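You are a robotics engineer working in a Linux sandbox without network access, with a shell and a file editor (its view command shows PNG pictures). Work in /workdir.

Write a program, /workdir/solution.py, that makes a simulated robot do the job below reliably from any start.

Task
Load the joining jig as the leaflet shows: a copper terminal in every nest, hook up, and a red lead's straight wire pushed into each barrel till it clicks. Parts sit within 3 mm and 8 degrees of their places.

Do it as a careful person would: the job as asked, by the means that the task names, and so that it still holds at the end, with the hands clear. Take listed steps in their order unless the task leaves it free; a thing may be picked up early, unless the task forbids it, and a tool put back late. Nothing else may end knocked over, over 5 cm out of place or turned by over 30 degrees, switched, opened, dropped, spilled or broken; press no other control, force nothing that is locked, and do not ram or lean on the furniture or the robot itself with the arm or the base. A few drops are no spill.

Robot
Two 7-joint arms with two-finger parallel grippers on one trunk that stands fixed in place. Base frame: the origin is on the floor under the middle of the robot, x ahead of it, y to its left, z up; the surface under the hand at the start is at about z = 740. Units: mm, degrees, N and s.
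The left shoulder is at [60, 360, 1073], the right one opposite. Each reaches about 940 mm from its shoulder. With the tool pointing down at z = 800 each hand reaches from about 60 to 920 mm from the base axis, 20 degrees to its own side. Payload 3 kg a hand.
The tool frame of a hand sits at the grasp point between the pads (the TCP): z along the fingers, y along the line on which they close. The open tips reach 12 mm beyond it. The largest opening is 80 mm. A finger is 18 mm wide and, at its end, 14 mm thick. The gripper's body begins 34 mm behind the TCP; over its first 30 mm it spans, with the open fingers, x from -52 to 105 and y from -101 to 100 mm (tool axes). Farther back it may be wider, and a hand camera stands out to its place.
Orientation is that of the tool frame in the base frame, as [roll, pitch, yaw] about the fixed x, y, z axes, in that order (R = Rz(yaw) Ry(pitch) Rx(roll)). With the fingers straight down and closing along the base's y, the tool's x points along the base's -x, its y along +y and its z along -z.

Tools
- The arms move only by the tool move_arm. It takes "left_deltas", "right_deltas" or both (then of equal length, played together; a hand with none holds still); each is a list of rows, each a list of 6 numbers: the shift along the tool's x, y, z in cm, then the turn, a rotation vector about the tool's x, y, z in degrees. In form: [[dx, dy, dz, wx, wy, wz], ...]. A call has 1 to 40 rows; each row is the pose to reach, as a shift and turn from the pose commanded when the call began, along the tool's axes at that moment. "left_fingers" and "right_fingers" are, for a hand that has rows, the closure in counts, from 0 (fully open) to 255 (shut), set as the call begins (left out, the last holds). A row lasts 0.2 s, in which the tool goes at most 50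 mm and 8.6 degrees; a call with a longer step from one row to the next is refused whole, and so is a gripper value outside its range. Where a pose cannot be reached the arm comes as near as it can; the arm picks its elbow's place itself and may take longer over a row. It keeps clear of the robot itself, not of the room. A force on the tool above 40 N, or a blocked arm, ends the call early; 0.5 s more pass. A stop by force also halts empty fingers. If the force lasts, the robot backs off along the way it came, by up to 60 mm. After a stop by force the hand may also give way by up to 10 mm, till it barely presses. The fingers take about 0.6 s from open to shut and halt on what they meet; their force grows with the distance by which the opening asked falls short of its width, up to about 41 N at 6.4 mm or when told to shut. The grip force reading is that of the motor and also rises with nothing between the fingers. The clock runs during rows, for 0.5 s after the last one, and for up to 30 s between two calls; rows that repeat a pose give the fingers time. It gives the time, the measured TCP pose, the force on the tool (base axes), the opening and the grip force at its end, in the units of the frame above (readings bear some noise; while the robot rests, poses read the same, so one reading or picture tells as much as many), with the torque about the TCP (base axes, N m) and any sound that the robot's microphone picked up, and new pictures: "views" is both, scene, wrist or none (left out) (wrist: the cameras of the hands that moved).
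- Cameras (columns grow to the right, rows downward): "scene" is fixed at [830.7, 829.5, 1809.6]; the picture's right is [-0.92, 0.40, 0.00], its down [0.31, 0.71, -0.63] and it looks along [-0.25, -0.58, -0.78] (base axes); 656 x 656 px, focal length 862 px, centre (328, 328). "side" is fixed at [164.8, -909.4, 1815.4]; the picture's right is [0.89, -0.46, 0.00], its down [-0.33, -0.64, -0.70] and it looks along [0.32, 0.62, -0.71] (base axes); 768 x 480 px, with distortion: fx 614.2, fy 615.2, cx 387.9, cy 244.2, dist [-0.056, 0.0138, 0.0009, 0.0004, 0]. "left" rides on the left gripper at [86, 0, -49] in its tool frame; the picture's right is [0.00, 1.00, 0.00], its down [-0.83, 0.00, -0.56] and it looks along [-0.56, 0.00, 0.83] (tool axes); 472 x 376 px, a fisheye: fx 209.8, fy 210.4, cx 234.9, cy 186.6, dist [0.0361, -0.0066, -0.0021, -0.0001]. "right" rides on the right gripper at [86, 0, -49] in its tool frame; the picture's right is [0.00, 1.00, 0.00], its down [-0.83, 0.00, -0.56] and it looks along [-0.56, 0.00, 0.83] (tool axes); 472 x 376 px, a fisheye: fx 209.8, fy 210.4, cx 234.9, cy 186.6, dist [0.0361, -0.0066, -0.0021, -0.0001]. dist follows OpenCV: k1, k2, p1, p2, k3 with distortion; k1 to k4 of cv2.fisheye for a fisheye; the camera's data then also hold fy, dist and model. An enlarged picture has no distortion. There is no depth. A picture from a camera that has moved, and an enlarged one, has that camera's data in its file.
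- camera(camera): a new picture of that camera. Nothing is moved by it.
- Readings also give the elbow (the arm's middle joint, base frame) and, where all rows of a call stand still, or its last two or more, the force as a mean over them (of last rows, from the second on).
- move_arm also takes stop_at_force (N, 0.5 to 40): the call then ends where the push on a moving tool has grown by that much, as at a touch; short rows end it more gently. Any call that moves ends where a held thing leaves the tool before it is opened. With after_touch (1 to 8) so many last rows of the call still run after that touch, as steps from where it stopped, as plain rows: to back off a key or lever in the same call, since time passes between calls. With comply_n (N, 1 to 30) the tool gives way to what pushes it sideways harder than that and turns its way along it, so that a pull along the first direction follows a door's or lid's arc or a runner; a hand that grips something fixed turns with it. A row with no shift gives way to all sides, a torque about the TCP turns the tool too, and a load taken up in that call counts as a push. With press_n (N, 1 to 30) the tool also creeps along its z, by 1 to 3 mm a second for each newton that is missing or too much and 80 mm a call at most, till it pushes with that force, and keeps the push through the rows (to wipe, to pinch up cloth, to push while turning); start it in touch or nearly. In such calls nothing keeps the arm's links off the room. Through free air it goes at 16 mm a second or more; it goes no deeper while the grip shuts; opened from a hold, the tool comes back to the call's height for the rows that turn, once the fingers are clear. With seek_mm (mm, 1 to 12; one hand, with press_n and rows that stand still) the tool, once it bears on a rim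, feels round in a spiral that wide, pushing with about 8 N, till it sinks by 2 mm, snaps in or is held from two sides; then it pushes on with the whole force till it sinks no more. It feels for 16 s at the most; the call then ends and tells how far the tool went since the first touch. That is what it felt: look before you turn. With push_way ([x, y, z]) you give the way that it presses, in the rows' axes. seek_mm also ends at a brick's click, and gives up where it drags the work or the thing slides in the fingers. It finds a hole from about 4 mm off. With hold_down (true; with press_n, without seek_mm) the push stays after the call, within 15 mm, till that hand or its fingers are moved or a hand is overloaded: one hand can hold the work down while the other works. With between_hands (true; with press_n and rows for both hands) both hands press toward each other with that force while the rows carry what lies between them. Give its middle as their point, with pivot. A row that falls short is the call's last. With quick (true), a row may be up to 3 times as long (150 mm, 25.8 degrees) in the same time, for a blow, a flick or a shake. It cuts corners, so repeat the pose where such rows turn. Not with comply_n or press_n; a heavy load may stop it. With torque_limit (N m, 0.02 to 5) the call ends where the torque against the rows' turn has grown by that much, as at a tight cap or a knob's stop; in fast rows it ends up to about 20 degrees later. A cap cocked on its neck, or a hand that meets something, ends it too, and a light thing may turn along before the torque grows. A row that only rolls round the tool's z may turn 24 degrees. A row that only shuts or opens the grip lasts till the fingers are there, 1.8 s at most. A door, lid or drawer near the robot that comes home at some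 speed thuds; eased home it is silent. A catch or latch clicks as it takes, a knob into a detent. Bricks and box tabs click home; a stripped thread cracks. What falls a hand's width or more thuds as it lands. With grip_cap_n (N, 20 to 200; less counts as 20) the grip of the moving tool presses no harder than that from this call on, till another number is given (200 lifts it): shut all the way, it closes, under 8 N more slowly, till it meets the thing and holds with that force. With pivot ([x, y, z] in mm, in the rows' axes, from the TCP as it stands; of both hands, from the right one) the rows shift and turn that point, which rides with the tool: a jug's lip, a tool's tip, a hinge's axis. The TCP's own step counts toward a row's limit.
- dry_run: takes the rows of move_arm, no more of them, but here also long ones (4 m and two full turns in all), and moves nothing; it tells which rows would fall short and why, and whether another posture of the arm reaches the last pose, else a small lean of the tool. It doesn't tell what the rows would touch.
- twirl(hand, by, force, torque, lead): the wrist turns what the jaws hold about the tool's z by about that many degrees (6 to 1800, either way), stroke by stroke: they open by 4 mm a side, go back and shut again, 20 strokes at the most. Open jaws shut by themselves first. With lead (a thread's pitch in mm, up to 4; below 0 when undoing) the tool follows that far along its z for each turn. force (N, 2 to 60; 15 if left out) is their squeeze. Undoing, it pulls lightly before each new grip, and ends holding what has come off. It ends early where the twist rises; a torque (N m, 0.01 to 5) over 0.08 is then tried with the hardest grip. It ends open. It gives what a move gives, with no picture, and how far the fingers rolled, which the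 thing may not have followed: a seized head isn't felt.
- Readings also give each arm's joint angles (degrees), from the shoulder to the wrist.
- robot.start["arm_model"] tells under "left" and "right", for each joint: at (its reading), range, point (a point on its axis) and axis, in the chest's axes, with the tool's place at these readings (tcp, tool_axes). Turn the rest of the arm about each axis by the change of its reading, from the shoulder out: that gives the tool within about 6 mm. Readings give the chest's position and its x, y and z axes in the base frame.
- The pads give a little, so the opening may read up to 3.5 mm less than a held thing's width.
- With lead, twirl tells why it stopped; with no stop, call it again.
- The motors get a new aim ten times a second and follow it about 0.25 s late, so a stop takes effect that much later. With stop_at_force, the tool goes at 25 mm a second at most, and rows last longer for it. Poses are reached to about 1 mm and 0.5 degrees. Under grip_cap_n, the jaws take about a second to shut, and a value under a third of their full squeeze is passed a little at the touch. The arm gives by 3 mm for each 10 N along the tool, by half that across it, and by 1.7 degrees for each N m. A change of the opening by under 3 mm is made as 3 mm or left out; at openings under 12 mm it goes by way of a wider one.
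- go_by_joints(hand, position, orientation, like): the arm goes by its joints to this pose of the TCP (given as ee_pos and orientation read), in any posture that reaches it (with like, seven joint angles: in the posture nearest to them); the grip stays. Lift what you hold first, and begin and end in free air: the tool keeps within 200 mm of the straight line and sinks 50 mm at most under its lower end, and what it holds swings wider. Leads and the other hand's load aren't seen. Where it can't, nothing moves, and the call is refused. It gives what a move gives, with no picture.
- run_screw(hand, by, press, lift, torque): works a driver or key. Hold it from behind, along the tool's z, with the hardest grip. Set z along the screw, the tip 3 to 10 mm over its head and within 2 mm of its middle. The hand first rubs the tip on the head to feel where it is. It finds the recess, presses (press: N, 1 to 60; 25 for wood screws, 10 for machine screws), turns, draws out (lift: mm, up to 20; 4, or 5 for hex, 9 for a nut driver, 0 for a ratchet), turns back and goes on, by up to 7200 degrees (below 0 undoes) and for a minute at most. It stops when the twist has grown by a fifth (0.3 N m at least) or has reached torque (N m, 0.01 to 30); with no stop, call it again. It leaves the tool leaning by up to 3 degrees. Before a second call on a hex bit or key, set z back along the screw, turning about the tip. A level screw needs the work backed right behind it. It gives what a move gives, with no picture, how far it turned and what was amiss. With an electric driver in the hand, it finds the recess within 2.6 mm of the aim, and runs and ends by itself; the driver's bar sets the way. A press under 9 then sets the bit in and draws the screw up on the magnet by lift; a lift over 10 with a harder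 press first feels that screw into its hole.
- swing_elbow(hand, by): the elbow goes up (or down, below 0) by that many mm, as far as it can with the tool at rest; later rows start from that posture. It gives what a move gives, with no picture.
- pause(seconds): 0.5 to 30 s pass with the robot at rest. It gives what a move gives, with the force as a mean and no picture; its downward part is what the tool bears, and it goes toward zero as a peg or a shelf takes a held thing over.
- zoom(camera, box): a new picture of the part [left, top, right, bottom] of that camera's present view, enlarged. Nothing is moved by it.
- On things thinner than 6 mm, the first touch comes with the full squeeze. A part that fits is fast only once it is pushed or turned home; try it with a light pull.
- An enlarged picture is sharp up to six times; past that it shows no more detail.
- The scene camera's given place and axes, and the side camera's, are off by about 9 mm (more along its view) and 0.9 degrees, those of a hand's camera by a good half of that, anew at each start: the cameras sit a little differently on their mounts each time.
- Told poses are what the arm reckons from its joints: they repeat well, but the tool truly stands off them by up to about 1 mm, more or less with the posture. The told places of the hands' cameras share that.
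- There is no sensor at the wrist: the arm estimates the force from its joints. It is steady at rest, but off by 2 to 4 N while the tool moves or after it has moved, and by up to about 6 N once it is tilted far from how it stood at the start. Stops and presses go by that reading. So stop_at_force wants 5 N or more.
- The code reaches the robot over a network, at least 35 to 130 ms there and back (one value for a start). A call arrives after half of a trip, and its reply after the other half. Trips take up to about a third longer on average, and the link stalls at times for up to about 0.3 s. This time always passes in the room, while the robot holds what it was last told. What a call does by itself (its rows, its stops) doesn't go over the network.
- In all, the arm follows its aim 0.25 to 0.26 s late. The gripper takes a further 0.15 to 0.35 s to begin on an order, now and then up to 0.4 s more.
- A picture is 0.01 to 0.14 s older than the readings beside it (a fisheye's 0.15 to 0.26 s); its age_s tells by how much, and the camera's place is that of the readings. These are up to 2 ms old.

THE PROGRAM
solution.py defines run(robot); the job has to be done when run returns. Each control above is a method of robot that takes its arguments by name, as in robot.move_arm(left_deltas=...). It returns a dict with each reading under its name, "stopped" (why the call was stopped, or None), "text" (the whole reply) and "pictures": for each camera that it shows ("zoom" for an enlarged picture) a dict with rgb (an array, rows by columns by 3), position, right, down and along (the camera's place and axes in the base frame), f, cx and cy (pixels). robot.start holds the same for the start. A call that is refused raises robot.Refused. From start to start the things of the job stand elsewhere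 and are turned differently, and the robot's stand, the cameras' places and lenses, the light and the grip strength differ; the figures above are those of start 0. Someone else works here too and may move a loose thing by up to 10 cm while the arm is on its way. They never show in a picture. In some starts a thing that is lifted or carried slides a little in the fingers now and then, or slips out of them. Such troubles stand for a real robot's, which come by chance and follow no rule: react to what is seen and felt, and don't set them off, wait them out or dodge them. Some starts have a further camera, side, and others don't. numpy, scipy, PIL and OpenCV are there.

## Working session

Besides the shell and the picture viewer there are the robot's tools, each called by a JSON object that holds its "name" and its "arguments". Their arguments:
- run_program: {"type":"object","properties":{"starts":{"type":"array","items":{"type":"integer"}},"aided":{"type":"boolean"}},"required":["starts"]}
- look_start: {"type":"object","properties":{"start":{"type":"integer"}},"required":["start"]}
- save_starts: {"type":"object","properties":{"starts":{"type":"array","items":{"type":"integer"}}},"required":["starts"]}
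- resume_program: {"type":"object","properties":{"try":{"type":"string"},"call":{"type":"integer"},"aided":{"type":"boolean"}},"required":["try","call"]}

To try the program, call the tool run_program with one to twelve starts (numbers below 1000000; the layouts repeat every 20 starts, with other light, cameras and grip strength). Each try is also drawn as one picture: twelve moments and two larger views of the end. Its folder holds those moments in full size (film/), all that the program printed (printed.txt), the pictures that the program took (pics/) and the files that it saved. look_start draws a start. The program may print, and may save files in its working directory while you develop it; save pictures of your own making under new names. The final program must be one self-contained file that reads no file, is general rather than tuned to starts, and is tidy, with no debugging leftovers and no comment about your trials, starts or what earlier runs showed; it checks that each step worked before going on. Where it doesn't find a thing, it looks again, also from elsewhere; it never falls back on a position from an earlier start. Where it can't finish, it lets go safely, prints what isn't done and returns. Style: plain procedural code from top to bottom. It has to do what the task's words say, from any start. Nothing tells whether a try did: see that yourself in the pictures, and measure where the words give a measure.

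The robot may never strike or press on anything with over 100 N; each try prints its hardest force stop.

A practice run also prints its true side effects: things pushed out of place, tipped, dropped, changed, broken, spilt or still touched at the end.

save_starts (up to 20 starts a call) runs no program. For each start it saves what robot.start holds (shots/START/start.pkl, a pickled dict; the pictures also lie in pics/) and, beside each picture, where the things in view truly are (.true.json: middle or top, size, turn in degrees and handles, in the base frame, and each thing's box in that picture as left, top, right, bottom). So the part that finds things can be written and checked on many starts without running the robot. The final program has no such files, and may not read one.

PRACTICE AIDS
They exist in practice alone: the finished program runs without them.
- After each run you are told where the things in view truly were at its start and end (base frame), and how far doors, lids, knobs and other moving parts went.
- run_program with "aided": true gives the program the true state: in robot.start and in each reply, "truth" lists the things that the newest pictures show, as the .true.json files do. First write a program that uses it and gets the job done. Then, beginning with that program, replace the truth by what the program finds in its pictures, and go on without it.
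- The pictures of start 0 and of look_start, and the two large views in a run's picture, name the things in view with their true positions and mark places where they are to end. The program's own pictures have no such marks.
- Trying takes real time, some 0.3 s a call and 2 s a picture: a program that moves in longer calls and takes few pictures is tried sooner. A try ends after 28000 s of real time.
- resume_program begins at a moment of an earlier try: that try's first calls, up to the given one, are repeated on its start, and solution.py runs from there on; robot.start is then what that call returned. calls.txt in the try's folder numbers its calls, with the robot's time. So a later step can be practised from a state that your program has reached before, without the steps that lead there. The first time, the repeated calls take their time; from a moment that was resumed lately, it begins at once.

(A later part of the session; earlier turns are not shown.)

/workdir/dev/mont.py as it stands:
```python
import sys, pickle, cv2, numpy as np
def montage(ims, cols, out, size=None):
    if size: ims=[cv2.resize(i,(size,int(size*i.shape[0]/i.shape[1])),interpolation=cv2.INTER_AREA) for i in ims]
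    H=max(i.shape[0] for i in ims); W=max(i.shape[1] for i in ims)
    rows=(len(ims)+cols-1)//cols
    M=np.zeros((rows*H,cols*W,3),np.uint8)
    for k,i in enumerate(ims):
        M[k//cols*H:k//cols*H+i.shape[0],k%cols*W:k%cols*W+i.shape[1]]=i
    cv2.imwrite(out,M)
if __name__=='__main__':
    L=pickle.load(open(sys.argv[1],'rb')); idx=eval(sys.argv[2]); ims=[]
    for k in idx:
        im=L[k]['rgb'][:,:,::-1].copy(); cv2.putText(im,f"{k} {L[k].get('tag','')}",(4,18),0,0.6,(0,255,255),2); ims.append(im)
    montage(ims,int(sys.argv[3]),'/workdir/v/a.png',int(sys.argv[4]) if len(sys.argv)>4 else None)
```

```bash
cd /workdir && cat src/40_setup.py src/50_parts.py
```

```text
# ---------------------------------------------------------------- finding the jig and the easel

PLAN_STEP = 2.0


def plan_view(view, height):
    """The picture laid flat on a level plane: 1 where it is not the table's green, -1 where it is, 0 if unseen."""
    x, y = np.meshgrid(*(corner + np.arange(0, size, PLAN_STEP) for corner, size in zip(MAP_CORNER, MAP_SIZE)),
                       indexing='ij')
    pixels, depths = project(view, np.stack([x, y, np.full(x.shape, height)], axis=-1))
    seen = ~hand_mask(view)
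    green = np.median(view.cool[seen & (view.cool > 0.18)])
    foreign = np.clip((0.68 * green - view.cool) / (0.15 * green), -1, 1) * seen
    return cv2.remap(foreign.astype(np.float32), pixels.astype(np.float32), None, cv2.INTER_LINEAR) * (depths > 50)


def find_patch(plan, inner, outer, height, yaws=np.arange(-30, 30.1, 1.5)):
    """The pose at which a rectangle is not green and the rest of a larger one is, and a score up to 1."""
    x, y = np.meshgrid(*2 * [np.arange(-130, 131) * PLAN_STEP], indexing='ij')
    best = (-1.0, None)
    for yaw in yaws:
        ahead, aside = (row[0] * x + row[1] * y for row in pose(yaw=-yaw)[:2])
        inside, around = ((ahead > near) & (ahead < far) & (abs(aside) < half) for near, far, half in (inner, outer))
        around &= ~inside
        kernel = (inside / inside.sum() - around / around.sum()) / 2
        score = cv2.filter2D(plan, -1, kernel.astype(np.float32), borderType=cv2.BORDER_CONSTANT)
        cell = np.unravel_index(score.argmax(), score.shape)
        if score[cell] > best[0]:
            best = (score[cell], pose(*(MAP_CORNER + PLAN_STEP * np.array(cell)), height, yaw))
    return best


def find_plate(S, view, **options):
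    depth, half = PLATE_HALF
    return find_patch(plan_view(view, S.table + PLATE_THICKNESS), (-depth, depth, half), (-depth - 20, depth + 20, half + 20),
                      S.table + PLATE_THICKNESS, **options)


def find_jig(S, view):
    """The fit of the jig in a picture of the whole table, or None."""
    score, jig = find_plate(S, view)
    found = fit_jig(S, view, jig, (0, 0, 0), (10, 10, 8, 3, 0.05, 0.5),
                    (PLATE_BY_COLOUR, (10, 7, 5, 3)), (JIG_BY_COLOUR, (3, 3, 2, 2)))
    dev_log('find_jig', round(score, 2), numbers(found.pose).round(1), round(found.support, 2))  #DEV
    return found if score > 0.55 and found.support > 0.3 else None


def find_easel(S, view):
    """The pose of the middle of the leaflet's lower edge, or None."""
    plan = plan_view(view, S.table)
    plan[:int((S.jig[0, 3] + PLATE_HALF[0] + 25 - MAP_CORNER[0]) / PLAN_STEP)] = 0
    score, easel = find_patch(plan, (0, 16, EASEL_HALF_WIDTH), (-14, 16, EASEL_HALF_WIDTH + 45), S.table)
    dev_log('find_easel', round(score, 2), numbers(easel).round(1))  #DEV
    return easel if score > 0.6 else None


# ---------------------------------------------------------------- calibrating a hand's camera on the jig

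def solve_mount(S, hand, sightings, touch=None):
    """Find how the camera truly sits on the hand, and where the jig is as this arm reckons."""
    jitter = np.diag(np.square([0.3, 0.3, 0.4, 0.08, 0.1, 0.1]))
    whiteners = [inv(np.linalg.cholesky(sighting.covariance + jitter)) for sighting in sightings]

    def misfit(values):
        mount, jig = pose(*values[:6]), pose(*values[6:])
        errors = [values[:6] / (6, 6, 6, 0.6, 0.6, 0.6), values[10:] / 0.06,
                  [(values[8] - TABLE_HEIGHT - PLATE_THICKNESS) / 4]]
        for sighting, whitener in zip(sightings, whiteners):
            seen, spot = sighting.view.told @ mount @ sighting.seen, pose(*sighting.spot)
            errors.append(whitener @ numbers(inv(seen @ spot) @ jig @ spot))
        if touch is not None:
            errors.append([apply(inv(jig), touch)[2] / 0.1])
        return np.concatenate(errors)

    values = least_squares(misfit, np.r_[numbers(S.mount[hand]), numbers(S.jig)], loss='soft_l1', f_scale=1.5).x
    S.mount[hand], S.jig = pose(*values[:6]), pose(*values[6:])
    S.table = S.jig[2, 3] - PLATE_THICKNESS
    for sighting in sightings:
        sighting.view.eye = sighting.view.told @ S.mount[hand]
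    dev_log('mount', hand, values.round(2), 'misfit', np.abs(misfit(values)[9:]).max().round(1)); DEV.misfit = misfit(values)  #DEV


def sight_jig(S, view, spot, starts):
    """The best fit of the jig in a near view, from any of the start poses, as a sighting for solve_mount."""
    stages = [(PLATE_BY_COLOUR, (6, 4, 3, 2)), (JIG_BY_COLOUR, (2.5, 1.5, 1)), (JIG_BY_EDGES, (0.6, 0.5, 0.4))]
    fits = [fit_jig(S, view, start, spot, (8, 8, 8, 1.5, 1.5, 1.5), *stages[skipped:])
            for start in starts for skipped in (0, 1)]
    found = max(fits, key=lambda found: found.support)
    dev_log('sight', (numbers(inv(S.jig @ pose(*spot)) @ found.pose @ pose(*spot))).round(2), [round(float(f.support), 2) for f in fits])  #DEV
    return SimpleNamespace(view=view, spot=spot, seen=inv(view.eye) @ found.pose, covariance=found.covariance,
                           support=found.support)


def touch_plate(S, hand, spot):
    """Set the shut fingertips lightly on the jig's plate and give the point that they touch."""
    top = levelled(S.jig @ pose(*spot, TIP))
    travel(S, hand, raised(top, 25), opening=1)
    move(S, hand, [raised(top, 8)], step=8, stop_at_force=10)
    idle = force(S, hand)[2]
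    for height in np.arange(6, -9, -2.0):
        move(S, hand, [raised(top, height)])
        if told(S, hand)[2, 3] - S.aim[hand][2, 3] > 1 and force(S, hand)[2] - idle > 2.5:
            point = apply(told(S, hand), (0, 0, -TIP))
            move(S, hand, [raised(top, 25)])
            return point
    move(S, hand, [raised(top, 25)])
    raise Trouble("the jig's plate was not felt where it was seen")


def overview(S, hand, wanted):
    """Look over the whole table, from further places if need be, till wanted(view) finds something."""
    for x, y, yaw in ((450, 30, 0), (400, 160, -12), (400, -100, 12), (520, 60, 0)):
        travel(S, hand, pose(x, y * SIDE[hand], S.table + 360, yaw * SIDE[hand], -12), opening=80)
        view = look_wide(S, hand)
        found = wanted(S, view)
        if found is not None:
            return view, found
    return None, None


def calibrate(S, hand):
    """Sight the jig from afar and from several sides nearby, and feel its height."""
    far_view, found = overview(S, hand, find_jig)
    if found is None:
        raise Trouble('the jig was not found')
    S.jig = found.pose
    far = SimpleNamespace(view=far_view, spot=(0, 0, 0), seen=inv(far_view.eye) @ found.pose,
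                          covariance=np.diag(np.square([2, 1, 2, 0.3, 3, 1])))
    solve_mount(S, hand, [far])
    S.heights = fixed_heights(S)
    side, near = SIDE[hand], []
    for y, yaw, distance, pitch in ((150, 0, 210, 0), (150, 60, 170, 0), (40, -70, 170, 0), (120, 0, 200, -20),
                                    (140, 0, 135, 0)):
        spot = (0, y * side, 0)
        goal = viewpoint(S, hand, apply(S.jig, spot), yaw * side, distance, pitch)
        if spare_reach(S, hand, goal) > 5:
            travel(S, hand, goal)
            view = look_at(S, hand, apply(S.jig, spot), 0.5 * distance)
            near.append(sight_jig(S, view, spot, [S.jig, find_plate(S, view, yaws=[numbers(S.jig)[3]])[1]]))
            solve_mount(S, hand, [far] + [sighting for sighting in near if sighting.support > 0.6])
    touch = touch_plate(S, hand, (-33, 187 * side))
    solve_mount(S, hand, [far] + [sighting for sighting in near if sighting.support > 0.6], touch)
    near = [sight_jig(S, sighting.view, sighting.spot, [S.jig]) for sighting in near]
    least = max(0.5, max((sighting.support for sighting in near), default=0) - 0.2)
    near = [sighting for sighting in near if sighting.support > least]
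    if len(near) < 3:
        raise Trouble(f"the {hand} hand's camera could not be calibrated on the jig")
    solve_mount(S, hand, [far] + near, touch)
    S.jig_for[hand] = S.jig
    if S.easel is None:
        S.easel = find_easel(S, far_view)
    if S.easel is None:
        S.easel = overview(S, hand, find_easel)[1]
    S.heights = fixed_heights(S)


def begin(robot):
    """What the program knows and keeps track of."""
    S = SimpleNamespace(robot=robot, reply=robot.start, aim={}, lens={}, bracket={}, mount={}, shoulder={},
                        unreached={hand: [] for hand in HANDS}, working=None, held=None, clicked=False,
                        table=TABLE_HEIGHT, jig=None, jig_for={}, easel=None, loose=[], unknown=[], lost=0,
                        last_seen=None, troubled=False, loaded={kind.name: set() for kind in KINDS}, joined=set())
    for hand in HANDS:
        S.aim[hand] = told(S, hand)
        S.lens[hand] = robot.start['pictures'][hand]
        S.bracket[hand] = inv(S.aim[hand]) @ camera_pose(S.lens[hand])
        S.mount[hand] = pose()
        S.shoulder[hand] = np.add(robot.start['chest position'], robot.start['arm_model'][hand]['point'][0])
    S.heights = fixed_heights(S)
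    return S


# ---------------------------------------------------------------- finding the parts

def over_jig(S, points, margin=0.0):
    local = apply(inv(S.jig), points)
    return bool(np.any((abs(local[..., 0]) < PLATE_HALF[0] + margin) & (abs(local[..., 1]) < PLATE_HALF[1] + margin)))


def on_jig(S, kind, T):
    return over_jig(S, corners(kind, T)) and T[2, 3] > S.table + 9


def obstructions(S, view, without=None):
    """The mask of all that may hide a part, or be taken for one."""
    others = [(part.kind, part.pose) for part in S.loose if part is not without]
    mask = hand_mask(view) | parts_mask(view, held_parts(S, view) + seated_parts(S) + others, 1.5)
    if S.easel is not None:
        mask |= silhouette(view, EASEL, S.easel)
    return mask


def guesses(view, kind, hidden, spot, floor):
    """For each way of lying, the two poses near the spot whose silhouettes best match the part's colour."""
    pixel = project(view, spot)[0]
    shrink = 1.5 / pixels_per_mm(view, spot)
    small = SimpleNamespace(eye=view.eye, f=view.f * shrink, size=(90, 90), centre=(view.centre - pixel) * shrink + 45)
    evidence = (2 * view.warm.astype(np.float32) - 1) * ~hidden
    patch = cv2.warpAffine(evidence, np.c_[shrink * np.eye(2), 75 - shrink * pixel], (150, 150))
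    found = []
    for pitch, roll in kind.rests:
        lying = resting(kind, pose(*spot, 0, pitch, roll), floor)
        matches = []
        for yaw in range(0, 180 if kind.wires else 360, 9):
            T = pose(*lying[:3, 3], yaw, pitch, roll)
            scores = cv2.matchTemplate(patch, silhouette(small, kind.body, T).astype(np.float32), cv2.TM_CCORR)
            _, score, _, offset = cv2.minMaxLoc(scores)
            T[:3, 3] = on_plane(view, project(view, T[:3, 3])[0] + (np.array(offset) - 30) / shrink, T[2, 3])
            matches.append((score, T))
        matches.sort(key=lambda match: -match[0])
        found.append(matches[0])
        found += [match for match in matches if difference(match[1], matches[0][1])[1] > 40][:1]
    top = max(score for score, _ in found)
    return [T for score, T in found if score > 0.7 * top > 0]


def overlap(sights, kind, T):
    """How well the part's silhouette and its colour coincide, from 0 to 1."""
    both = either = 0
    for view, hidden in sights:
        shown = silhouette(view, kind.body, T)
        near = grown(shown, 4 * pixels_per_mm(view, T[:3, 3])) & ~hidden
        both += (shown & view.warm & near).sum()
        either += ((shown | view.warm) & near).sum()
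    return both / max(either, 1)


def kind_by_colour(view, mask):
    """Whether the most strongly coloured pixels in the mask are copper or red; None if there are none."""
    mask = mask & view.warm
    if mask.sum() < 10:
        return None
    red, green, blue = view.rgb[mask & (view.cool <= np.median(view.cool[mask]))].mean(axis=0) + 1
    return TERMINAL if math.log(green / blue) > 0.335 * math.log(red / blue) else LEAD


def wire_evidence(sights, T):
    """How much speaks for a lead's wires being where this pose has them."""
    total = 0.0
    for view, hidden in sights:
        _, pixels, normals = outline(view, WIRE_GLINT, T, hidden)
        if len(pixels):
            scale = pixels_per_mm(view, T[:3, 3])
            inner, outer = (cv2.remap(view.dull, (pixels + side * scale * normals)[None].astype(np.float32), None,
                                      cv2.INTER_LINEAR) for side in (-1.3, 1.3))
            total += (np.clip((outer - inner) / 0.2, -0.5, 1) - 0.3).sum() / scale
    return total


def with_wires(sights, T):
    """Of the poses that a sleeve's outline leaves open, the one that puts its wire and tail right."""
    sights = [(view, hidden | grown(silhouette(view, LEAD.body, T), 2)) for view, hidden in sights]
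    options = [T @ pose(yaw=flip, roll=roll) for flip in (0, 180) for roll in range(-220, 41, 10)]
    return max(options, key=lambda option: wire_evidence(sights, option) + 2 * (abs(numbers(option)[5]) < 5))


def refine(S, sights, kind, T, layers=None):
    """Fit a part that lies on the table or, with more freedom, on the jig."""
    roll = 10 if kind.wires and layers is None else 0.5
    slack = (5, 5, 4, 15, 12, 25) if on_jig(S, kind, T) else (5, 5, 0.15, 15, 0.3, roll)
    return fit(sights, layers or layers_of(kind), T, levelled(T), slack, (3, 2, 1.5, 1, 0.7, 0.5))


def recognise(S, views, spot):
    """The part that the pictures show at the spot, or None."""
    sights = [(view, obstructions(S, view)) for view in views]
    floors = {S.table} | ({S.jig[2, 3] + 3} if over_jig(S, spot, 25) else set())
    best = (0.55, None, None)
    for kind, floor, (view, hidden) in product(KINDS, floors, sights):
        middle = on_plane(views[0], project(views[0], spot)[0], floor + 6)
        if not over_jig(S, middle, -3 if floor == S.table else 8) == (floor > S.table):
            continue
        for guess in guesses(view, kind, hidden, middle, floor):
            T = refine(S, sights, kind, guess, layers_of(kind)[:1]).pose
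            score = overlap(sights, kind, T) + 0.03 * (abs(numbers(T)[5]) < 20)
            score -= 0.2 * (kind_by_colour(view, silhouette(view, kind.body, T)) is not kind)
            if score > best[0]:
                best = (score, kind, T)
    score, kind, T = best
    if kind is None:
        return None
    found = refine(S, sights, kind, with_wires(sights, T) if kind.wires else T)
    dev_log('recognise', kind.name, numbers(found.pose).round(1), round(score, 2), round(found.support, 2))  #DEV
    return SimpleNamespace(kind=kind, pose=found.pose, tries=0)


def in_picture(view, points):
    pixels, depths = project(view, points)
    return depths.min() > 8 and ((pixels > 0) & (pixels < view.size[::-1])).all()


def is_gone(view, hidden, kind, T):
    """Whether the picture shows the place of a part, without the part."""
    shown = silhouette(view, kind.body, T)
    visible = shown & ~hidden
    return (in_picture(view, apply(T, np.vstack(kind.body))) and visible.sum() > 0.7 * shown.sum()
            and (visible & grown(view.warm, 1)).sum() < 0.45 * visible.sum())


def strangers(S, view):
    """Forget the loose parts that are gone from the picture, and give the spots that show unlisted ones."""
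    hidden = hand_mask(view) | parts_mask(view, held_parts(S, view), 3)
    if S.easel is not None:
        hidden |= grown(silhouette(view, EASEL, S.easel), 3)
    for part in [part for part in S.loose if is_gone(view, hidden, part.kind, part.pose)]:
        dev_log('gone', part.kind.name, numbers(part.pose).round(1))  #DEV
        forget(S, part)
    listed = parts_mask(view, seated_parts(S) + [(part.kind, part.pose) for part in S.loose], 3)
    count, labels, stats, middles = cv2.connectedComponentsWithStats((view.warm & ~hidden & ~listed).astype(np.uint8))
    spots = []
    for k in range(1, count):
        spot = on_plane(view, middles[k], S.table + 6)
        scale = pixels_per_mm(view, spot)
        if stats[k, 4] < 90 * scale ** 2 or stats[k, 2:4].max() > 130 * scale or norm(spot[:2]) > 1150:
            continue
        ring = grown(labels == k, 12 * scale) & ~view.warm & ~hidden
        on_ground = over_jig(S, spot, 15) or (view.cool[ring] > 0.15).sum() > 0.6 * ring.sum()
        if on_ground and all(norm(spot - other) > 20 for other in S.unknown):
            spots.append(spot)
    return spots


def forget(S, part):
    S.loose = [other for other in S.loose if other is not part]
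    S.last_seen = part.pose[:3, 3]


def viewpoints(S, hand, spot, yaws, distances):
    """For each yaw, a free pose within reach that shows the spot, if there is one."""
    heights, points = np.maximum(height_map(S), S.table + PART_HEIGHT), hand_points(80)
    for yaw in yaws:
        for distance, pitch in product(distances, (0, -15, -28)):
            T = viewpoint(S, hand, spot, yaw, distance, pitch)
            if spare_reach(S, hand, T) > 10 and clearance(heights, points, T) > 12:
                yield T
                break


def examine(S, hand, spot):
    """Look closely at a spot from two sides and list the part that lies there."""
    yaws = [yaw * SIDE[hand] for yaw in (-55, 15, -100, 55)]
    views = []
    for T in list(viewpoints(S, hand, spot, yaws, (190, 250, 330)))[:2]:
        travel(S, hand, T, opening=80)
        views.append(look_at(S, hand, spot, 55))
        blobs = [other for other in strangers(S, views[0]) if norm(other - spot) < 35]
        spot = min(blobs, key=lambda other: norm(other - spot), default=spot)
        if not blobs:
            return
    part = recognise(S, views, spot) if views else None
    if part is None:
        dev_log('unknown', spot.round(1))  #DEV
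        S.unknown.append(spot)
    elif not adopt(S, part):
        S.loose.append(part)


def adopt(S, part):
    """List a part as loaded if it sits in a station; a lead only if it has clicked in there."""
    for station in S.joined if part.kind is LEAD else range(len(STATIONS)):
        if is_near(part.pose, seat(S.jig, part.kind, station), 2.3, 7.5):
            S.loaded[part.kind.name].add(station)
            return True
    return False


def missing(S):
    """How many of the parts that the job needs are neither in the jig nor known to lie somewhere."""
    return sum(max(len(STATIONS) - len(S.loaded[kind.name]) - sum(part.kind is kind for part in S.loose), 0)
               for kind in KINDS)


def scan(S, hand, closely):
    """List the parts in the hand camera's wide view. Upright ones need no close look, unless it is asked for."""
    wide = look_wide(S, hand)
    doubtful = []
    for spot in strangers(S, wide):
        if any(norm(part.pose[:3, 3] - spot) < 12 for part in S.loose):
            continue
        part = None if closely else recognise(S, [look_at(S, hand, spot, 55)], spot)
        if part is not None and is_upright(S, part):
            S.loose.append(part)
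        else:
            doubtful.append(spot)
    for spot in doubtful:
        examine(S, hand, spot)
    for spot in strangers(S, wide):
        examine(S, hand, spot)


def is_upright(S, part, tolerance=20):
    return abs(numbers(part.pose)[5]) < tolerance and not on_jig(S, part.kind, part.pose)


def survey(S, closely):
    """Look over the table, beginning where a part was last seen, till no part is missing."""
    S.unknown = []
    places = [(570, -290), (780, -270), (570, 290), (780, 270), (570, 0), (780, 0),
              (570, 520), (800, 520), (570, -520), (800, -520), (930, 330), (930, -330)]
    if S.last_seen is not None:
        places = sorted(places + [tuple(S.last_seen[:2])], key=lambda place: math.dist(place, S.last_seen[:2]))
    for yaw, (x, y) in product((0, -50), places):
        if missing(S) <= S.lost:
            break
        for hand in sorted(HANDS, key=lambda hand: -y * SIDE[hand] - 100 * (hand == S.working)):
            spot = np.array([max(x, 470), y, S.table])
            T = next(viewpoints(S, hand, spot, [yaw * SIDE[hand]], (330, 400)), None)
            if T is not None:
                travel(S, hand, T, opening=80)
                scan(S, hand, closely)
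                break
    S.lost, S.last_seen = missing(S), None
    dev_log('surveyed', len(S.loose), 'loose, lost', S.lost)  #DEV
```

```bash
cd /workdir && cat src/60_plan.py src/dev.py dev/build.py
```

```text
# ---------------------------------------------------------------- planning grasps and moves

# A hold is the point of a part that comes between the pads, how far the fingertips reach past it,
# and how high their lowest corner stays above the part's underside.
SEATING_HOLD = {'terminal': ((9.6, 0, 4.5), 2.5, 6.3), 'lead': ((0, 0, 0), 2.5, 3.9)}
CROSS_HOLDS = {'terminal': [((10.1, 0, 2), 3, 2.3), ((-12, 0, 0), 2.3, 2.3)],
               'lead': [((0, 0, 0), 3, 2.3), ((-8, 0, 0), 3, 2.3)]}
END_HOLD = {'terminal': ((0, 0, 1), 3.5, 2.3), 'lead': ((3.8, 0, 0), 3.5, 2.3)}
LENGTH = {'terminal': 40.8, 'lead': 59.5}
ROLL_TOLERANCE = 5.5
HOVER = 30.0


def grasp_of(kind, hold, turn=0, pitch=0, roll=0, gap=6.0):
    """A way of taking a part: the hand turned from its heading, leaning, and open by a gap on each side."""
    endwise = abs(turn) == 90
    askew = 0 if endwise else abs(wrapped(2 * turn)) / 2
    span = LENGTH[kind.name] if endwise else 12.5 / math.cos(math.radians(askew)) + 18 * math.tan(math.radians(askew))
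    effort = 0.4 * askew + 0.15 * abs(pitch) + 0.6 * abs(roll) + (6 - gap) + 3 * (abs(turn) > 90) + 14 * endwise
    return SimpleNamespace(point=hold[0], depth=hold[1], low=hold[2], turn=turn, pitch=pitch, roll=roll,
                           endwise=endwise, opening=span + 2 * gap, effort=effort)


def seating_grasps(kind):
    return [grasp_of(kind, SEATING_HOLD[kind.name], 0, pitch, 0, gap) for pitch, gap in product((0, -10), (6, 3))]


def relay_grasps(kind):
    ways = list(product(CROSS_HOLDS[kind.name], (0, 180, 18, -18, 162, -162, 35, -35, 145, -145)))
    ways += product([END_HOLD[kind.name]], (90, -90))
    return [grasp_of(kind, hold, turn, pitch, roll, gap)
            for (hold, turn), pitch, roll, gap in product(ways, (0, -10, -17, -22, 12, 24, 36), (0, 7, -7), (6, 3))]


def grasp_pose(kind, T, grasp):
    """The pose of the hand for this grasp of a part that lies at T."""
    hand = pose(*apply(T, grasp.point), numbers(T)[3] + grasp.turn, grasp.pitch, grasp.roll)
    hand = hand @ pose(np.interp(grasp.pitch, (-25, -10, 10, 25), (4.5, 0, 0, -4.5)), 0, TIP - grasp.depth)
    tips = apply(hand, block((-9, 9), (-grasp.opening / 2 - 14, grasp.opening / 2 + 14), [-TIP]))
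    underside = apply(T, np.vstack(kind.body))[:, 2].min()
    return raised(hand, max(underside + grasp.low - tips[:, 2].min(), 0))


def bites(kind, T, grasp, hand):
    """Whether the pads reach far enough past the hold to keep the part."""
    return apply(inv(hand) @ T, grasp.point)[2] > -TIP + 0.7


def in_hand(T, grasp, hand):
    """The part's pose in the hand once the pads have squared and centred it."""
    values = numbers(inv(hand) @ T @ pose(*grasp.point))
    values[1], values[3] = 0, 90 * round(values[3] / 90)
    return pose(*values) @ inv(pose(*grasp.point))


def is_free(S, hand, T, opening, heights, spare=3.0):
    return (min(spare_reach(S, hand, T), spare_reach(S, hand, raised(T, HOVER))) > spare
            and clearance(heights, hand_points(opening), T) > 0.4)


def take_pose(S, hand, part, grasp, heights):
    """Where the hand can take the part with this grasp, a little higher if the jig is in the way; or None."""
    lowest = grasp_pose(part.kind, part.pose, grasp)
    for lift in (0, 1, 2, 3, 4) if on_jig(S, part.kind, part.pose) else (0,):
        T = raised(lowest, lift)
        if bites(part.kind, part.pose, grasp, T) and is_free(S, hand, T, grasp.opening, heights):
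            return T
    return None


def roll_of(kind, T):
    """The roll that has to be undone; a lead's tail can only come round over the top."""
    return wrapped(numbers(T)[5], -90 if kind is LEAD else 0)


def is_ready(S, part):
    """Whether the part lies on the table as it has to lie in the jig."""
    return abs(roll_of(part.kind, part.pose)) < ROLL_TOLERANCE and not on_jig(S, part.kind, part.pose)


def can_seat(S, hand, kind, station, held, heights):
    T = seat(S.jig_for[hand], kind, station) @ inv(held)
    return is_free(S, hand, T, 21, heights) and is_free(S, hand, T @ pose(-19 * (kind is LEAD)), 13, heights)


def fingers_fit(kind, held):
    """Whether the fingertips stay over a station's walls or rails, and short of its end, with the part so held."""
    x, _, z = apply(kind.seat @ inv(held), block((-9, 9), (-8.5, 8.5), (-TIP, 4 - TIP))).T
    wall, end = (6.5, 46.2) if kind is TERMINAL else (3.0, 0.0)
    return z.min() > wall - 0.3 and x.max() < end


def seating_hands(S, kind, station):
    """The hands that can put a part of this kind into the station."""
    heights, lying = height_map(S, fittings=False), pose()
    grips = [in_hand(lying, grasp, grasp_pose(kind, lying, grasp)) for grasp in seating_grasps(kind)]
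    return [hand for hand in HANDS if any(can_seat(S, hand, kind, station, held, heights) for held in grips)]


def plan_seating(S, kind, station, hands):
    """The best way of taking a part straight to the station, or None."""
    options = []
    for part in [part for part in S.loose if part.kind is kind and is_ready(S, part)]:
        heights = height_map(S, part)
        bare = height_map(S, part, fittings=False)
        for hand, grasp in product(hands, seating_grasps(kind)):
            T = take_pose(S, hand, part, grasp, heights)
            if T is not None and can_seat(S, hand, kind, station, in_hand(part.pose, grasp, T), bare):
                # Parts that only this hand can reach go first.
                cost = (grasp.effort + 8 * part.tries + 2 * (hand != S.working)
                        - 0.01 * norm(part.pose[:3, 3] - S.shoulder[OTHER[hand]]))
                options.append((cost, SimpleNamespace(hand=hand, part=part, grasp=grasp, station=station)))
    return min(options, key=lambda option: option[0])[1] if options else None


def levelling(kind, held):
    """The pitch and roll at which the hand sets its part down most nearly upright, and the roll that is left."""
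    yaw, pitch, roll = *numbers(held)[3:5], roll_of(kind, held)
    cos, sin = math.cos(math.radians(yaw)), math.sin(math.radians(yaw))
    lean = np.clip(-sin * roll - cos * pitch, -21, 38)
    tilt = np.clip(sin * pitch - cos * roll, -7, 7) * (abs(sin) > 0.7 or abs(roll) < 25)
    return lean, tilt, roll + cos * tilt + sin * lean


def find_spot(S, hand, held, receivers, y, heights):
    """The pose of the hand that sets its part down on the clear table before the jig, near y; or None."""
    spots = sorted(product((-125, -165, -205), range(-280, 281, 20)), key=lambda spot: abs(spot[1] - y) - spot[0])
    taken = [part.pose[:3, 3] for part in S.loose if part is not held.source] + S.unknown
    kind, next_grasp = held.kind, seating_grasps(held.kind)[0]
    fingertips = block((-9, 9), (-held.opening / 2 - 14, held.opening / 2 + 14), [-TIP])
    for heading in (0, 30, -30, 60, -60, 100, -100):
        T = pose(0, 0, 0, 0, *levelling(kind, held.pose)[:2])
        T = pose(yaw=numbers(S.jig)[3] + heading - numbers(T @ held.pose)[3]) @ T
        height = S.table + max(-corners(kind, T @ held.pose)[:, 2].min(), 1.0 - apply(T, fingertips)[:, 2].min())
        for spot in spots:
            place = apply(S.jig, (*spot, 0))
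            goal = pose(*(place - (T @ held.pose)[:3, 3])[:2], height) @ T
            next_pose = grasp_pose(kind, resting(kind, levelled(goal @ held.pose), S.table), next_grasp)
            if (all(norm((other - place)[:2]) > 70 for other in taken)
                    and is_free(S, hand, goal, held.opening, heights, 15)
                    and any(is_free(S, other, next_pose, 25, heights, 15) for other in receivers)):
                return goal
    return None


def holding(part, grasp, hand):
    """What the hand holds once it has shut at this pose."""
    return SimpleNamespace(kind=part.kind, source=part, pose=in_hand(part.pose, grasp, hand), opening=grasp.opening)


def plan_relay(S, parts, receivers, y):
    """The best way of bringing one of the parts to a clear spot, upright or more nearly so; or None."""
    options = []
    for part in parts:
        for grasp in relay_grasps(part.kind):
            held = holding(part, grasp, pose(0, 0, 0, numbers(part.pose)[3] + grasp.turn, grasp.pitch, grasp.roll))
            _, tilt, left = levelling(part.kind, held.pose)
            cost = grasp.effort + 8 * part.tries + (25 + 0.6 * abs(left)) * (abs(left) > 3) + 0.2 * abs(tilt)
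            options += [(cost + 2 * (hand != S.working), hand, part, grasp) for hand in HANDS]
    maps = {id(part): height_map(S, part) for part in parts}
    for _, hand, part, grasp in sorted(options, key=lambda option: option[0]):
        T = take_pose(S, hand, part, grasp, maps[id(part)])
        if T is not None and find_spot(S, hand, holding(part, grasp, T), receivers, y, maps[id(part)]) is not None:
            return SimpleNamespace(hand=hand, part=part, grasp=grasp, station=None, receivers=receivers, y=y)
    return None


def plan_step(S, kind, station):
    """What to do next for the station: clear the jig, seat a part, or bring one within reach."""
    strays = [part for part in S.loose if on_jig(S, part.kind, part.pose) and part.tries < 6]
    plan = strays and plan_relay(S, strays, HANDS, apply(inv(S.jig), strays[0].pose[:3, 3])[1])
    if plan:
        return plan
    hands = seating_hands(S, kind, station)
    parts = [part for part in S.loose if part.kind is kind]
    return hands and (plan_seating(S, kind, station, hands) or plan_relay(S, parts, hands, STATIONS[station]))


# ---- development aids
import pickle as _pickle, time as _time, copy as _copy
np.set_printoptions(suppress=True, linewidth=200)
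DEV = SimpleNamespace(file=None, pics=[], n=0, calls=0, t0=_time.time(), fits=[], S=None)
def dev_log(*a, loud=False):
    if DEV.file is None: DEV.file = open('log.txt', 'w')
    print(*a, file=DEV.file, flush=True)
    if loud: print(*a)
class DevStop(Exception): pass
DEV.troubles, DEV.max_troubles, DEV.max_calls = 0, 10, 1100
def dev_trouble(S, *a):
    DEV.troubles += 1
    dev_log('TROUBLE', *a, f'(call {DEV.calls})', loud=True)
    if DEV.troubles >= DEV.max_troubles: raise DevStop
def dev_move(S, hand, batch, options):
    if DEV.calls > DEV.max_calls: raise DevStop
    DEV.calls += 1; DEV.S = S
    r = S.reply; e = numbers(inv(batch[-1]) @ told(S, hand))
    dev_log(f"  #{DEV.calls} t={r['clock']:.0f} {hand[0]} n={len(batch)} to", numbers(batch[-1]).round(1), 'err', e.round(1), 'F', r[hand + '_ft_force'], 'w', r[hand + '_width'], r[hand + '_grip_force'], 'J', np.round(r[hand + '_joint angles']).astype(int),
            {k: v for k, v in options.items()} or '', 'STOP' if r['stopped'] else '', *[l[:170] for l in r['text'].split('\n') if not l.startswith(('left_', 'right_', 'chest', 'clock', 'left joints allow', 'right joints allow')) and l.strip()])
def dev_picture(S, hand, picture, truth):
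    DEV.calls += 1; DEV.n += 1
    st = {k: v for k, v in vars(S).items() if k not in ('robot', 'lens', 'heights', 'reply', 'loose', 'held')}
    st['reply'] = {k: v for k, v in S.reply.items() if k not in ('pictures', 'arm_model', 'truth')}
    strip = lambda p: {k: (v.name if k == 'kind' else v) for k, v in vars(p).items() if k != 'source'}
    st['loose'] = [strip(p) for p in S.loose]; st['held'] = strip(S.held) if S.held else None
    DEV.pics.append(_copy.deepcopy(dict(n=DEV.n, call=DEV.calls, hand=hand, state=st, picture={k: v for k, v in picture.items() if k != 'rgb'})))
    DEV.pics[-1]['fits'] = []; DEV.pics[-1]['truth'] = truth
    dev_log(f'  #{DEV.calls} picture {DEV.n}')
def dev_fit(sights, layers, T, support):
    if DEV.pics:
        view, hidden = sights[-1]
        DEV.pics[-1]['fits'].append((np.vstack([outline(view, l[0], T, hidden)[1] for l in layers]).astype('f2'), support))
def dev_dump():
    _pickle.dump(DEV.pics, open('pics.pkl', 'wb'))
    dev_log('real time', round(_time.time() - DEV.t0), 'cpu', round(_time.process_time()), 'calls', DEV.calls, 'pictures', DEV.n, 'clock', DEV.S and DEV.S.reply['clock'], loud=True)
import sys, glob, re
# build.py [final] [extra.py]
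final = 'final' in sys.argv
extra = [a for a in sys.argv[1:] if a.endswith('.py')]
src = ''.join(open(f).read() for f in sorted(glob.glob('/workdir/src/[0-9]*.py')))
if final:
    src = ''.join(l for l in src.splitlines(True) if '#DEV' not in l).rstrip() + '\n'
else:
    src += open('/workdir/src/dev.py').read()
    for e in extra: src += '\n' + open(e).read()
    src += '''
_run = run
def run(robot):
    try: _run(robot)
    except DevStop: print('DEV STOP')
    finally: dev_dump()
'''
open('/workdir/solution.py', 'w').write(src)
compile(src, 'solution.py', 'exec'); print(len(src.splitlines()), 'lines')
```

```bash
cd /workdir && cat src/70_job.py
```

```text
# ---------------------------------------------------------------- taking and setting down

RELEASE_OPENING = 21.0
LEAD_RUN = 18.0
ATTEMPTS = 14


def sweep(S, hand, view):
    """Examine whatever the picture shows that was not known. True if there was anything."""
    spots = [spot for spot in strangers(S, view) if in_picture(view, spot + block((-8, 8), (-8, 8), [0]))]
    for spot in spots:
        examine(S, hand, spot)
    return bool(spots)


def sight_part(S, hand, part):
    """From above the grasp, measure the part anew. False if things are not as they were."""
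    view = look_at(S, hand, part.pose[:3, 3], 50)
    if sweep(S, hand, view) or not any(other is part for other in S.loose):
        return False
    sights = [(view, obstructions(S, view, part))]
    found = refine(S, sights, part.kind, part.pose)
    match = overlap(sights, part.kind, found.pose)
    dev_log('sight_part', part.kind.name, found.shift.round(2), 'roll', numbers(found.pose)[5].round(1), round(found.support, 2), round(match, 2))  #DEV
    if found.support < 0.6 or match < 0.65:
        forget(S, part)
        return False
    part.pose = found.pose
    return True


def take(S, plan):
    """Pick the planned part up. False if the plan has to be made anew."""
    hand, part, grasp = plan.hand, plan.part, plan.grasp
    part.tries += 1
    goal = take_pose(S, hand, part, grasp, height_map(S, part))
    planned_roll = roll_of(part.kind, part.pose)
    travel(S, hand, raised(goal, HOVER), opening=grasp.opening)
    if not sight_part(S, hand, part):
        return False
    goal = take_pose(S, hand, part, grasp, height_map(S, part))
    if goal is None or (abs(roll_of(part.kind, part.pose) - planned_roll) > 4 if plan.station is None
                        else not is_ready(S, part)):
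        part.tries -= 0.75
        return False
    move(S, hand, [raised(goal, 17)])
    height = lower(S, hand, goal, 9, step=6)
    if 0.7 < height < 2:
        height = lower(S, hand, raised(goal, 0.3 - height), 9) + 0.3 - height
    forget(S, part)
    if height > 2:
        raise Trouble(f'the fingers met something beside a {part.kind.name}')
    move(S, hand, [], opening=0)
    if abs(width(S, hand) - (LENGTH[part.kind.name] if grasp.endwise else 12.0)) > 4.5:
        raise Trouble(f'the fingers did not close on a {part.kind.name}')
    S.held = holding(part, grasp, told(S, hand))
    S.held.width = width(S, hand)
    if part.kind is LEAD:
        withdraw(S, hand, part.pose)
    return True


def withdraw(S, hand, T):
    """If the wire of the lead that was taken at T is in a barrel, draw it out before the lead is lifted."""
    x, y, _ = apply(inv(S.jig) @ T, (33.3, 0, 0))
    for station in S.loaded[TERMINAL.name]:
        if abs(y - STATIONS[station]) < 4 and 2 < x < 21 and abs(numbers(inv(S.jig) @ T)[3]) < 15:
            S.joined.discard(station)
            move(S, hand, [pose(*(-(x + 8) * S.jig[:3, 0])) @ S.aim[hand]], step=3)


def measure_held(S, view):
    """Measure how the part lies in the fingers. False if it cannot be made out."""
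    kind, hand = S.held.kind, view.grip
    sights = [(view, silhouette(view, hand_shape(view.opening), hand) | parts_mask(view, seated_parts(S), 1))]
    start, pads = hand @ S.held.pose, hand @ pose(z=3 - TIP)
    reaches = (3, 2, 1.5, 1, 0.7, 0.5)
    found = fit(sights, layers_of(kind), start, pads, (5, 0.3, 1, 0.3, 12, 1), reaches)
    if found.support < 0.75:
        fits = [fit(sights, layers_of(kind), start, pads, (8, 0.3, 3, 0.3, 30, 1), reaches, np.array([x, 0, 0, 0, pitch, 0.0]))
                for x, pitch in product((-6, 0, 6), (-40, -20, 0, 20, 40))]
        found = max(fits + [found], key=lambda found: found.support)
    dev_log('held', kind.name, found.shift.round(2), round(found.support, 2))  #DEV
    if abs(found.shift[2]) < 1.1 and abs(found.shift[4]) < 3.5:
        found = fit(sights, layers_of(kind), start, pads, (5, 0.3, 0.05, 0.1, 0.15, 0.3), reaches)
        dev_log('held tight', kind.name, found.shift.round(2), round(found.support, 2))  #DEV
    if found.support > 0.4:
        S.held.pose = inv(hand) @ found.pose
    return found.support > 0.4


def let_go(S, hand, opening):
    held, S.held = S.held, None
    S.last_seen = (told(S, hand) @ held.pose)[:3, 3]
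    move(S, hand, [], opening=opening)
    move(S, hand, [raised(S.aim[hand], HOVER)], step=12)


def set_down(S, hand, receivers, y):
    """Lay the held part on a clear spot of the table, and list it there."""
    held = S.held
    for rest in range(5, -1, -1):
        goal = find_spot(S, hand, held, receivers, y, height_map(S))
        if goal is None:
            goal = find_spot(S, hand, held, HANDS, y, height_map(S))
        if goal is None:
            S.unknown = []
            raise Trouble(f'no clear spot was found for a {held.kind.name}')
        before = held.pose
        spot = (goal @ before)[:3, 3]
        travel(S, hand, raised(goal, HOVER + 8))
        view = look_at(S, hand, spot + (0, 0, 15), 55)
        seen = measure_held(S, view)
        blocked = [other for other in strangers(S, view) if norm(other - spot) < 55 and seen and rest]
        S.unknown += blocked
        if not blocked and is_near(held.pose, before, 3, 3):
            break
    move(S, hand, [raised(goal, 6 if seen else 25)])
    lower(S, hand, raised(goal, -5), 6, step=2.5)
    lying = told(S, hand) @ held.pose
    let_go(S, hand, held.opening)
    part = SimpleNamespace(kind=held.kind, pose=resting(held.kind, levelled(lying), S.table), tries=held.source.tries)
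    if abs(numbers(lying)[5]) > 12 or not seen:
        examine(S, hand, lying[:3, 3])
    else:
        S.loose.append(part)
        sight_part(S, hand, part)


# ---------------------------------------------------------------- loading a station

def arrive(S, hand, station, back):
    """Bring the held part over its station and measure both. Gives the hand's pose that seats it, and the jig's."""
    kind, jig = S.held.kind, S.jig_for[hand]
    hover = raised(seat(jig, kind, station) @ pose(-back) @ inv(S.held.pose), 17)
    before = pose(*(jig[:3, 0] * (-95 - apply(inv(jig), hover[:3, 3])[0]))) @ hover
    travel(S, hand, hover, via=[] if norm(S.aim[hand][:3, 3] - hover[:3, 3]) < 40 else [before])
    view = look_at(S, hand, apply(jig, (-5 - back / 2, STATIONS[station], 5)), 58)
    if not measure_held(S, view) or not fingers_fit(kind, S.held.pose) or not is_near(view.grip @ S.held.pose, levelled(view.grip @ S.held.pose), 1, 12):
        raise Trouble(f'the {kind.name} has moved in the fingers')
    if any(abs(apply(inv(jig), spot)[1] - STATIONS[station]) < 45 and over_jig(S, spot) for spot in strangers(S, view)):
        raise Trouble(f'something lies in the way at station {station + 1}')
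    jig = local_jig(S, view, station)
    return seat(jig, kind, station) @ inv(S.held.pose), jig


def local_jig(S, view, station):
    """The jig's pose as the arm reckons it in its present posture."""
    found = fit_jig(S, view, S.jig_for[view.hand], (0, STATIONS[station], 0), (1, 1, 0.5, 0.3, 0.1, 0.1),
                    (JIG_BY_COLOUR, (2, 1.5, 1.2)), (JIG_BY_EDGES, (0.7, 0.5, 0.4)))
    dev_log('local_jig', station, found.shift.round(2), round(found.support, 2))  #DEV
    if found.support < 0.45:
        raise Trouble(f'station {station + 1} could not be made out')
    return found.pose


def sits_right(S, view, jig, kind, station, distance, angle):
    """Whether the picture shows a part of this kind in the station, within a distance and an angle of its seat."""
    place = seat(jig, kind, station)
    others = [(other, seat(jig, other, k)) for other in KINDS for k in S.loaded[other.name]
              if other is not kind or k != station]
    sights = [(view, hand_mask(view) | parts_mask(view, others, 0.5))]
    found = fit(sights, layers_of(kind), place, place, (3, 1.5, 0.5, 5, 4, 6), (2.5, 1.5, 1, 0.7, 0.5))
    match = overlap(sights, kind, found.pose)
    dev_log('sits', kind.name, station, found.shift.round(2), round(found.support, 2), round(match, 2))  #DEV
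    return found.support > 0.5 and match > 0.6 and is_near(found.pose, place, distance, angle)


def confirm(S, hand, kind, station):
    """Look at a part that has just been let go, and list it as loaded."""
    S.loaded[kind.name].add(station)
    view = look_at(S, hand, seat(S.jig_for[hand], kind, station)[:3, 3], 55)
    if not sits_right(S, view, local_jig(S, view, station), kind, station, 1.5, 7.5 if kind is LEAD else 4):
        raise Trouble(f'the {kind.name} does not sit right in station {station + 1}')


def bed_down(S, hand, goal):
    """Lower the held part to where it should come to lie, with a light push. False if it stays higher."""
    move(S, hand, [raised(goal, 7)], step=10)
    return lower(S, hand, raised(goal, -0.7), 9) < 2.3


def place_terminal(S, hand, station):
    for _ in range(3):
        goal, _ = arrive(S, hand, station, 0)
        if bed_down(S, hand, goal):
            let_go(S, hand, RELEASE_OPENING)
            return confirm(S, hand, TERMINAL, station)
        dev_log('RETRY terminal', station, loud=True)  #DEV
    raise Trouble(f'the terminal did not go down into nest {station + 1}')


def push_home(S, hand, home, way):
    """Push in small steps past the pose at which the lead is home, till it clicks. Ends with the push eased."""
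    idle = force(S, hand) @ way
    for beyond in np.arange(1.5, 14, 1.5):
        if S.clicked:
            break
        move(S, hand, [pose(*(beyond * way)) @ home], step=1.5)
        advance = (told(S, hand) - home)[:3, 3] @ way
        dev_log('push', beyond, round(advance, 2), round(idle - force(S, hand) @ way, 1), S.clicked)  #DEV
        if advance > 3 or idle - force(S, hand) @ way > 31:
            break
    ahead = (S.aim[hand] - told(S, hand))[:3, 3] @ way
    move(S, hand, [pose(*(-(ahead - 0.3) * way)) @ S.aim[hand]], step=3)


def insert_lead(S, hand, station):
    for _ in range(3):
        home, jig = arrive(S, hand, station, LEAD_RUN)
        way = jig[:3, 0]
        start = pose(*(-LEAD_RUN * way)) @ home
        S.clicked = False
        if bed_down(S, hand, start):
            home = raised(home, np.clip(told(S, hand)[2, 3] - start[2, 3], 0, 1) - 0.3)
            if move(S, hand, [pose(*(-3 * way)) @ home], step=3, stop_at_force=14):
                push_home(S, hand, home, way)
            if S.clicked:
                S.joined.add(station)
                let_go(S, hand, RELEASE_OPENING)
                return confirm(S, hand, LEAD, station)
            move(S, hand, [start], step=5, stop_at_force=25)
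        dev_log('RETRY lead', station, loud=True)  #DEV
    raise Trouble(f'the lead did not click into barrel {station + 1}')


def inspect(S, stations):
    """Look at the stations from the side, and strike out the parts that do not sit right."""
    for station in stations:
        kinds = [kind for kind in KINDS if station in S.loaded[kind.name]]
        for hand in sorted(HANDS, key=lambda hand: hand != S.working) if kinds else ():
            spot = apply(S.jig_for[hand], (0, STATIONS[station], 5))
            T = next(viewpoints(S, hand, spot, [-20 * SIDE[hand]], [170]), None)
            if T is not None:
                travel(S, hand, T, opening=80)
                view = look_at(S, hand, spot, 62)
                jig = local_jig(S, view, station)
                for kind in kinds:
                    if not sits_right(S, view, jig, kind, station, 2.4, 8):
                        S.loaded[kind.name].remove(station)
                        S.last_seen = spot
                break


def recover(S):
    """After a step that failed: empty the hand, and see again what is where on the jig."""
    hand = S.working
    if hand is not None and S.aim[hand][2, 3] < S.table + 70:
        if S.held is None:
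            move(S, hand, [], opening=max(width(S, hand) + 9, RELEASE_OPENING))
        move(S, hand, [raised(S.aim[hand], HOVER)], step=12)
    place = S.aim[hand][:3, 3] if S.held else S.last_seen
    y = apply(inv(S.jig), place)[1] if place is not None else 0
    if S.held:
        set_down(S, hand, HANDS, y)
    if place is not None and over_jig(S, place, 60):
        inspect(S, [k for k, other in enumerate(STATIONS) if abs(other - y) < 70])
    S.troubled = False


def load(S, kind, station):
    """Get one part into one station, by as many steps as it takes."""
    for _ in range(ATTEMPTS):
        try:
            if S.troubled:
                recover(S)
            if missing(S) > S.lost:
                survey(S, closely=True)
            if station in S.loaded[kind.name] or (kind is LEAD and station not in S.loaded[TERMINAL.name]):
                return
            plan = plan_step(S, kind, station)
            if not plan:
                return
            dev_log('PLAN', kind.name, station, plan.hand, numbers(plan.part.pose).round(0), 'direct' if plan.station is not None else 'relay', {k: v for k, v in vars(plan.grasp).items() if k in ('point', 'turn', 'pitch', 'roll', 'opening')})  #DEV
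            if not take(S, plan):
                continue
            if plan.station is None:
                set_down(S, plan.hand, plan.receivers, plan.y)
            elif kind is TERMINAL:
                place_terminal(S, plan.hand, station)
            else:
                insert_lead(S, plan.hand, station)
        except Trouble as trouble:
            dev_trouble(S, kind.name, station, trouble)  #DEV
            S.troubled = True


def run(robot):
    S = begin(robot)
    try:
        park(S, 'right')
        for hand in HANDS:
            calibrate(S, hand)
        survey(S, closely=False)
        others = range(1, len(STATIONS))
        order = [(TERMINAL, 0), (LEAD, 0), *product([TERMINAL], others), *product([LEAD], others)]
        for _ in range(3):
            for kind, station in order:
                load(S, kind, station)
            if S.troubled:
                recover(S)
            inspect(S, reversed(range(len(STATIONS))))
            if all(station in S.loaded[kind.name] for kind, station in order):
                break
        park(S, S.working)
    except Trouble as trouble:
        print(f'Stopped: {trouble}.')
    for kind in KINDS:
        empty = [station + 1 for station in range(len(STATIONS)) if station not in S.loaded[kind.name]]
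        print(f'Not done: no {kind.name} seated in stations {empty}.' if empty else f'Every {kind.name} is seated.')
```

```bash
cd /workdir && cat dev/ed.py dev/off.py dev/t3.py; nproc; free -g; ls runs | tail -20
```

```text
def sub(path, old, new):
    s = open(path).read()
    assert s.count(old) == 1, (path, old[:60], s.count(old))
    open(path, 'w').write(s.replace(old, new))
def between(path, a, b, new):
    s = open(path).read(); i = s.index(a); j = s.index(b, i) if b else len(s)
    open(path, 'w').write(s[:i] + new + s[j:])
"""offline helpers: load(run) -> pics; state(run,n) -> S, view; show(run, ns)"""
import sys, glob, pickle, os
sys.path.insert(0, '/workdir/dev')
from mont import montage
exec(''.join(open(f).read() for f in sorted(glob.glob('/workdir/src/[0-9]*.py'))) + open('/workdir/src/dev.py').read())
DEV.file = sys.stdout
def folder(run): a = str(run).split("_"); return sorted(glob.glob(f"/workdir/runs/{int(a[0]):03d}_start" + (a[1] if len(a) > 1 else "*")))[0]
_cache = {}
def load(run):
    if run not in _cache:
        _cache[run] = (pickle.load(open(folder(run) + '/pics.pkl', 'rb')), sorted(glob.glob(folder(run) + '/pics/*_zoom.png'), key=lambda f: int(os.path.basename(f).split('_')[0])))
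    return _cache[run]
def rgb(run, n): return cv2.imread(load(run)[1][n - 1])[:, :, ::-1].copy()
def state(run, n):
    p = load(run)[0][n - 1]; S = SimpleNamespace(**_copy.deepcopy(p['state'])); K = {k.name: k for k in KINDS}
    mk = lambda d: SimpleNamespace(**{**d, 'kind': K[d['kind']]})
    S.loose = [mk(d) for d in S.loose]; S.held = mk(S.held) if S.held else None
    S.heights = fixed_heights(S)
    return S, make_view(S, p['hand'], {**p['picture'], 'rgb': rgb(run, n)})
def dots(im, px, col=(0, 255, 255)):
    for q in np.asarray(px, float):
        if np.isfinite(q).all() and abs(q).max() < 3000: cv2.circle(im, (int(round(q[0])), int(round(q[1]))), 0, col, -1)
def drawn(run, n, last=3):
    im = rgb(run, n)[:, :, ::-1].copy(); f = load(run)[0][n - 1]['fits'][-last:] if last else []
    for (px, s), col in zip(f[::-1], [(0, 255, 255), (255, 255, 0), (255, 0, 255)]): dots(im, px, col)
    cv2.putText(im, f'{run}:{n} ' + ' '.join(f'{s:.2f}' for _, s in f), (4, 16), 0, 0.5, (255, 255, 255), 1)
    return im
if __name__ == '__main__':
    run = sys.argv[1]; ns = eval(sys.argv[2])
    montage([drawn(run, n, int(sys.argv[5]) if len(sys.argv) > 5 else 2) for n in ns], int(sys.argv[3]), '/workdir/v/a.png', int(sys.argv[4]) if len(sys.argv) > 4 and int(sys.argv[4]) else None)
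def rear_look(S, hand, T, label):
    yaw = numbers(T)[3]
    travel(S, hand, viewpoint(S, hand, T[:3, 3], yaw, 150, -30), opening=60)
    view = look_at(S, hand, apply(T, (-10, 0, 0)), 40)
    others = [p for p in S.loose if norm(p.pose[:3, 3] - T[:3, 3]) > 10]
    f = fit([(view, hand_mask(view))], layers_of(LEAD), T, levelled(T), (5, 5, 0.15, 15, 0.3, 10), (3, 2, 1.5, 1, 0.7, 0.5))
    tr = DEV.pics[-1]['truth']
    dev_log('REAR', label, 'pic', DEV.n, numbers(f.pose).round(1), round(f.support, 2), str(tr)[:0], loud=True)

def run(robot):
    S = begin(robot)
    park(S, 'right')
    for hand in HANDS:
        calibrate(S, hand)
    survey(S, False)
    leads = sorted([p for p in S.loose if p.kind is LEAD], key=lambda p: p.pose[0, 3])
    for k, part in enumerate(leads[:5]):
        rear_look(S, 'right', part.pose, f'{k} fresh')
        for rep in range(2):
            plan = None
            for _ in range(4):
                plan = plan_relay(S, [part], HANDS, -200 + 90 * k)
                if take(S, plan): break
            set_down(S, plan.hand, HANDS, -200 + 90 * k)
            part = S.loose[-1]
            dev_log('  hover roll', numbers(part.pose).round(1), loud=True)
            rear_look(S, 'right', part.pose, f'{k} relayed')
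    for st in (8, 7, 6):
        load(S, TERMINAL, st); load(S, LEAD, st)
        rear_look(S, 'right', seat(S.jig_for['right'], LEAD, st), f'seated {st}')
    hand = 'right'
    for st, turn in ((8, 10), (7, -10)):
        T = seat(S.jig_for[hand], LEAD, st)
        g = seating_grasps(LEAD)[0]
        G = raised(grasp_pose(LEAD, T, g), 0.6)
        A, B = (T @ pose(roll=a) @ inv(T) @ G for a in (-turn / 2, turn / 2))
        travel(S, hand, raised(A, 25), opening=21)
        lower(S, hand, A, 9); move(S, hand, [], opening=0)
        move(S, hand, [G, B], step=1)
        dev_log('twist moment', S.reply['right_moment'], loud=True)
        look_at(S, hand, T[:3, 3], 50)
        move(S, hand, [], opening=21); move(S, hand, [raised(B, 25)])
        rear_look(S, hand, T, f'twisted {st} {turn}')
    park(S, S.working)
2
               total        used        free      shared  buff/cache   available
Mem:               3           0           3           0           0           3
Swap:              0           0           0
002_start0
003_start18
004_start0
005_start0
006_start0
007_start0
008_start0
009_start0
010_start1
010_start17
011_start0
012_start0
```

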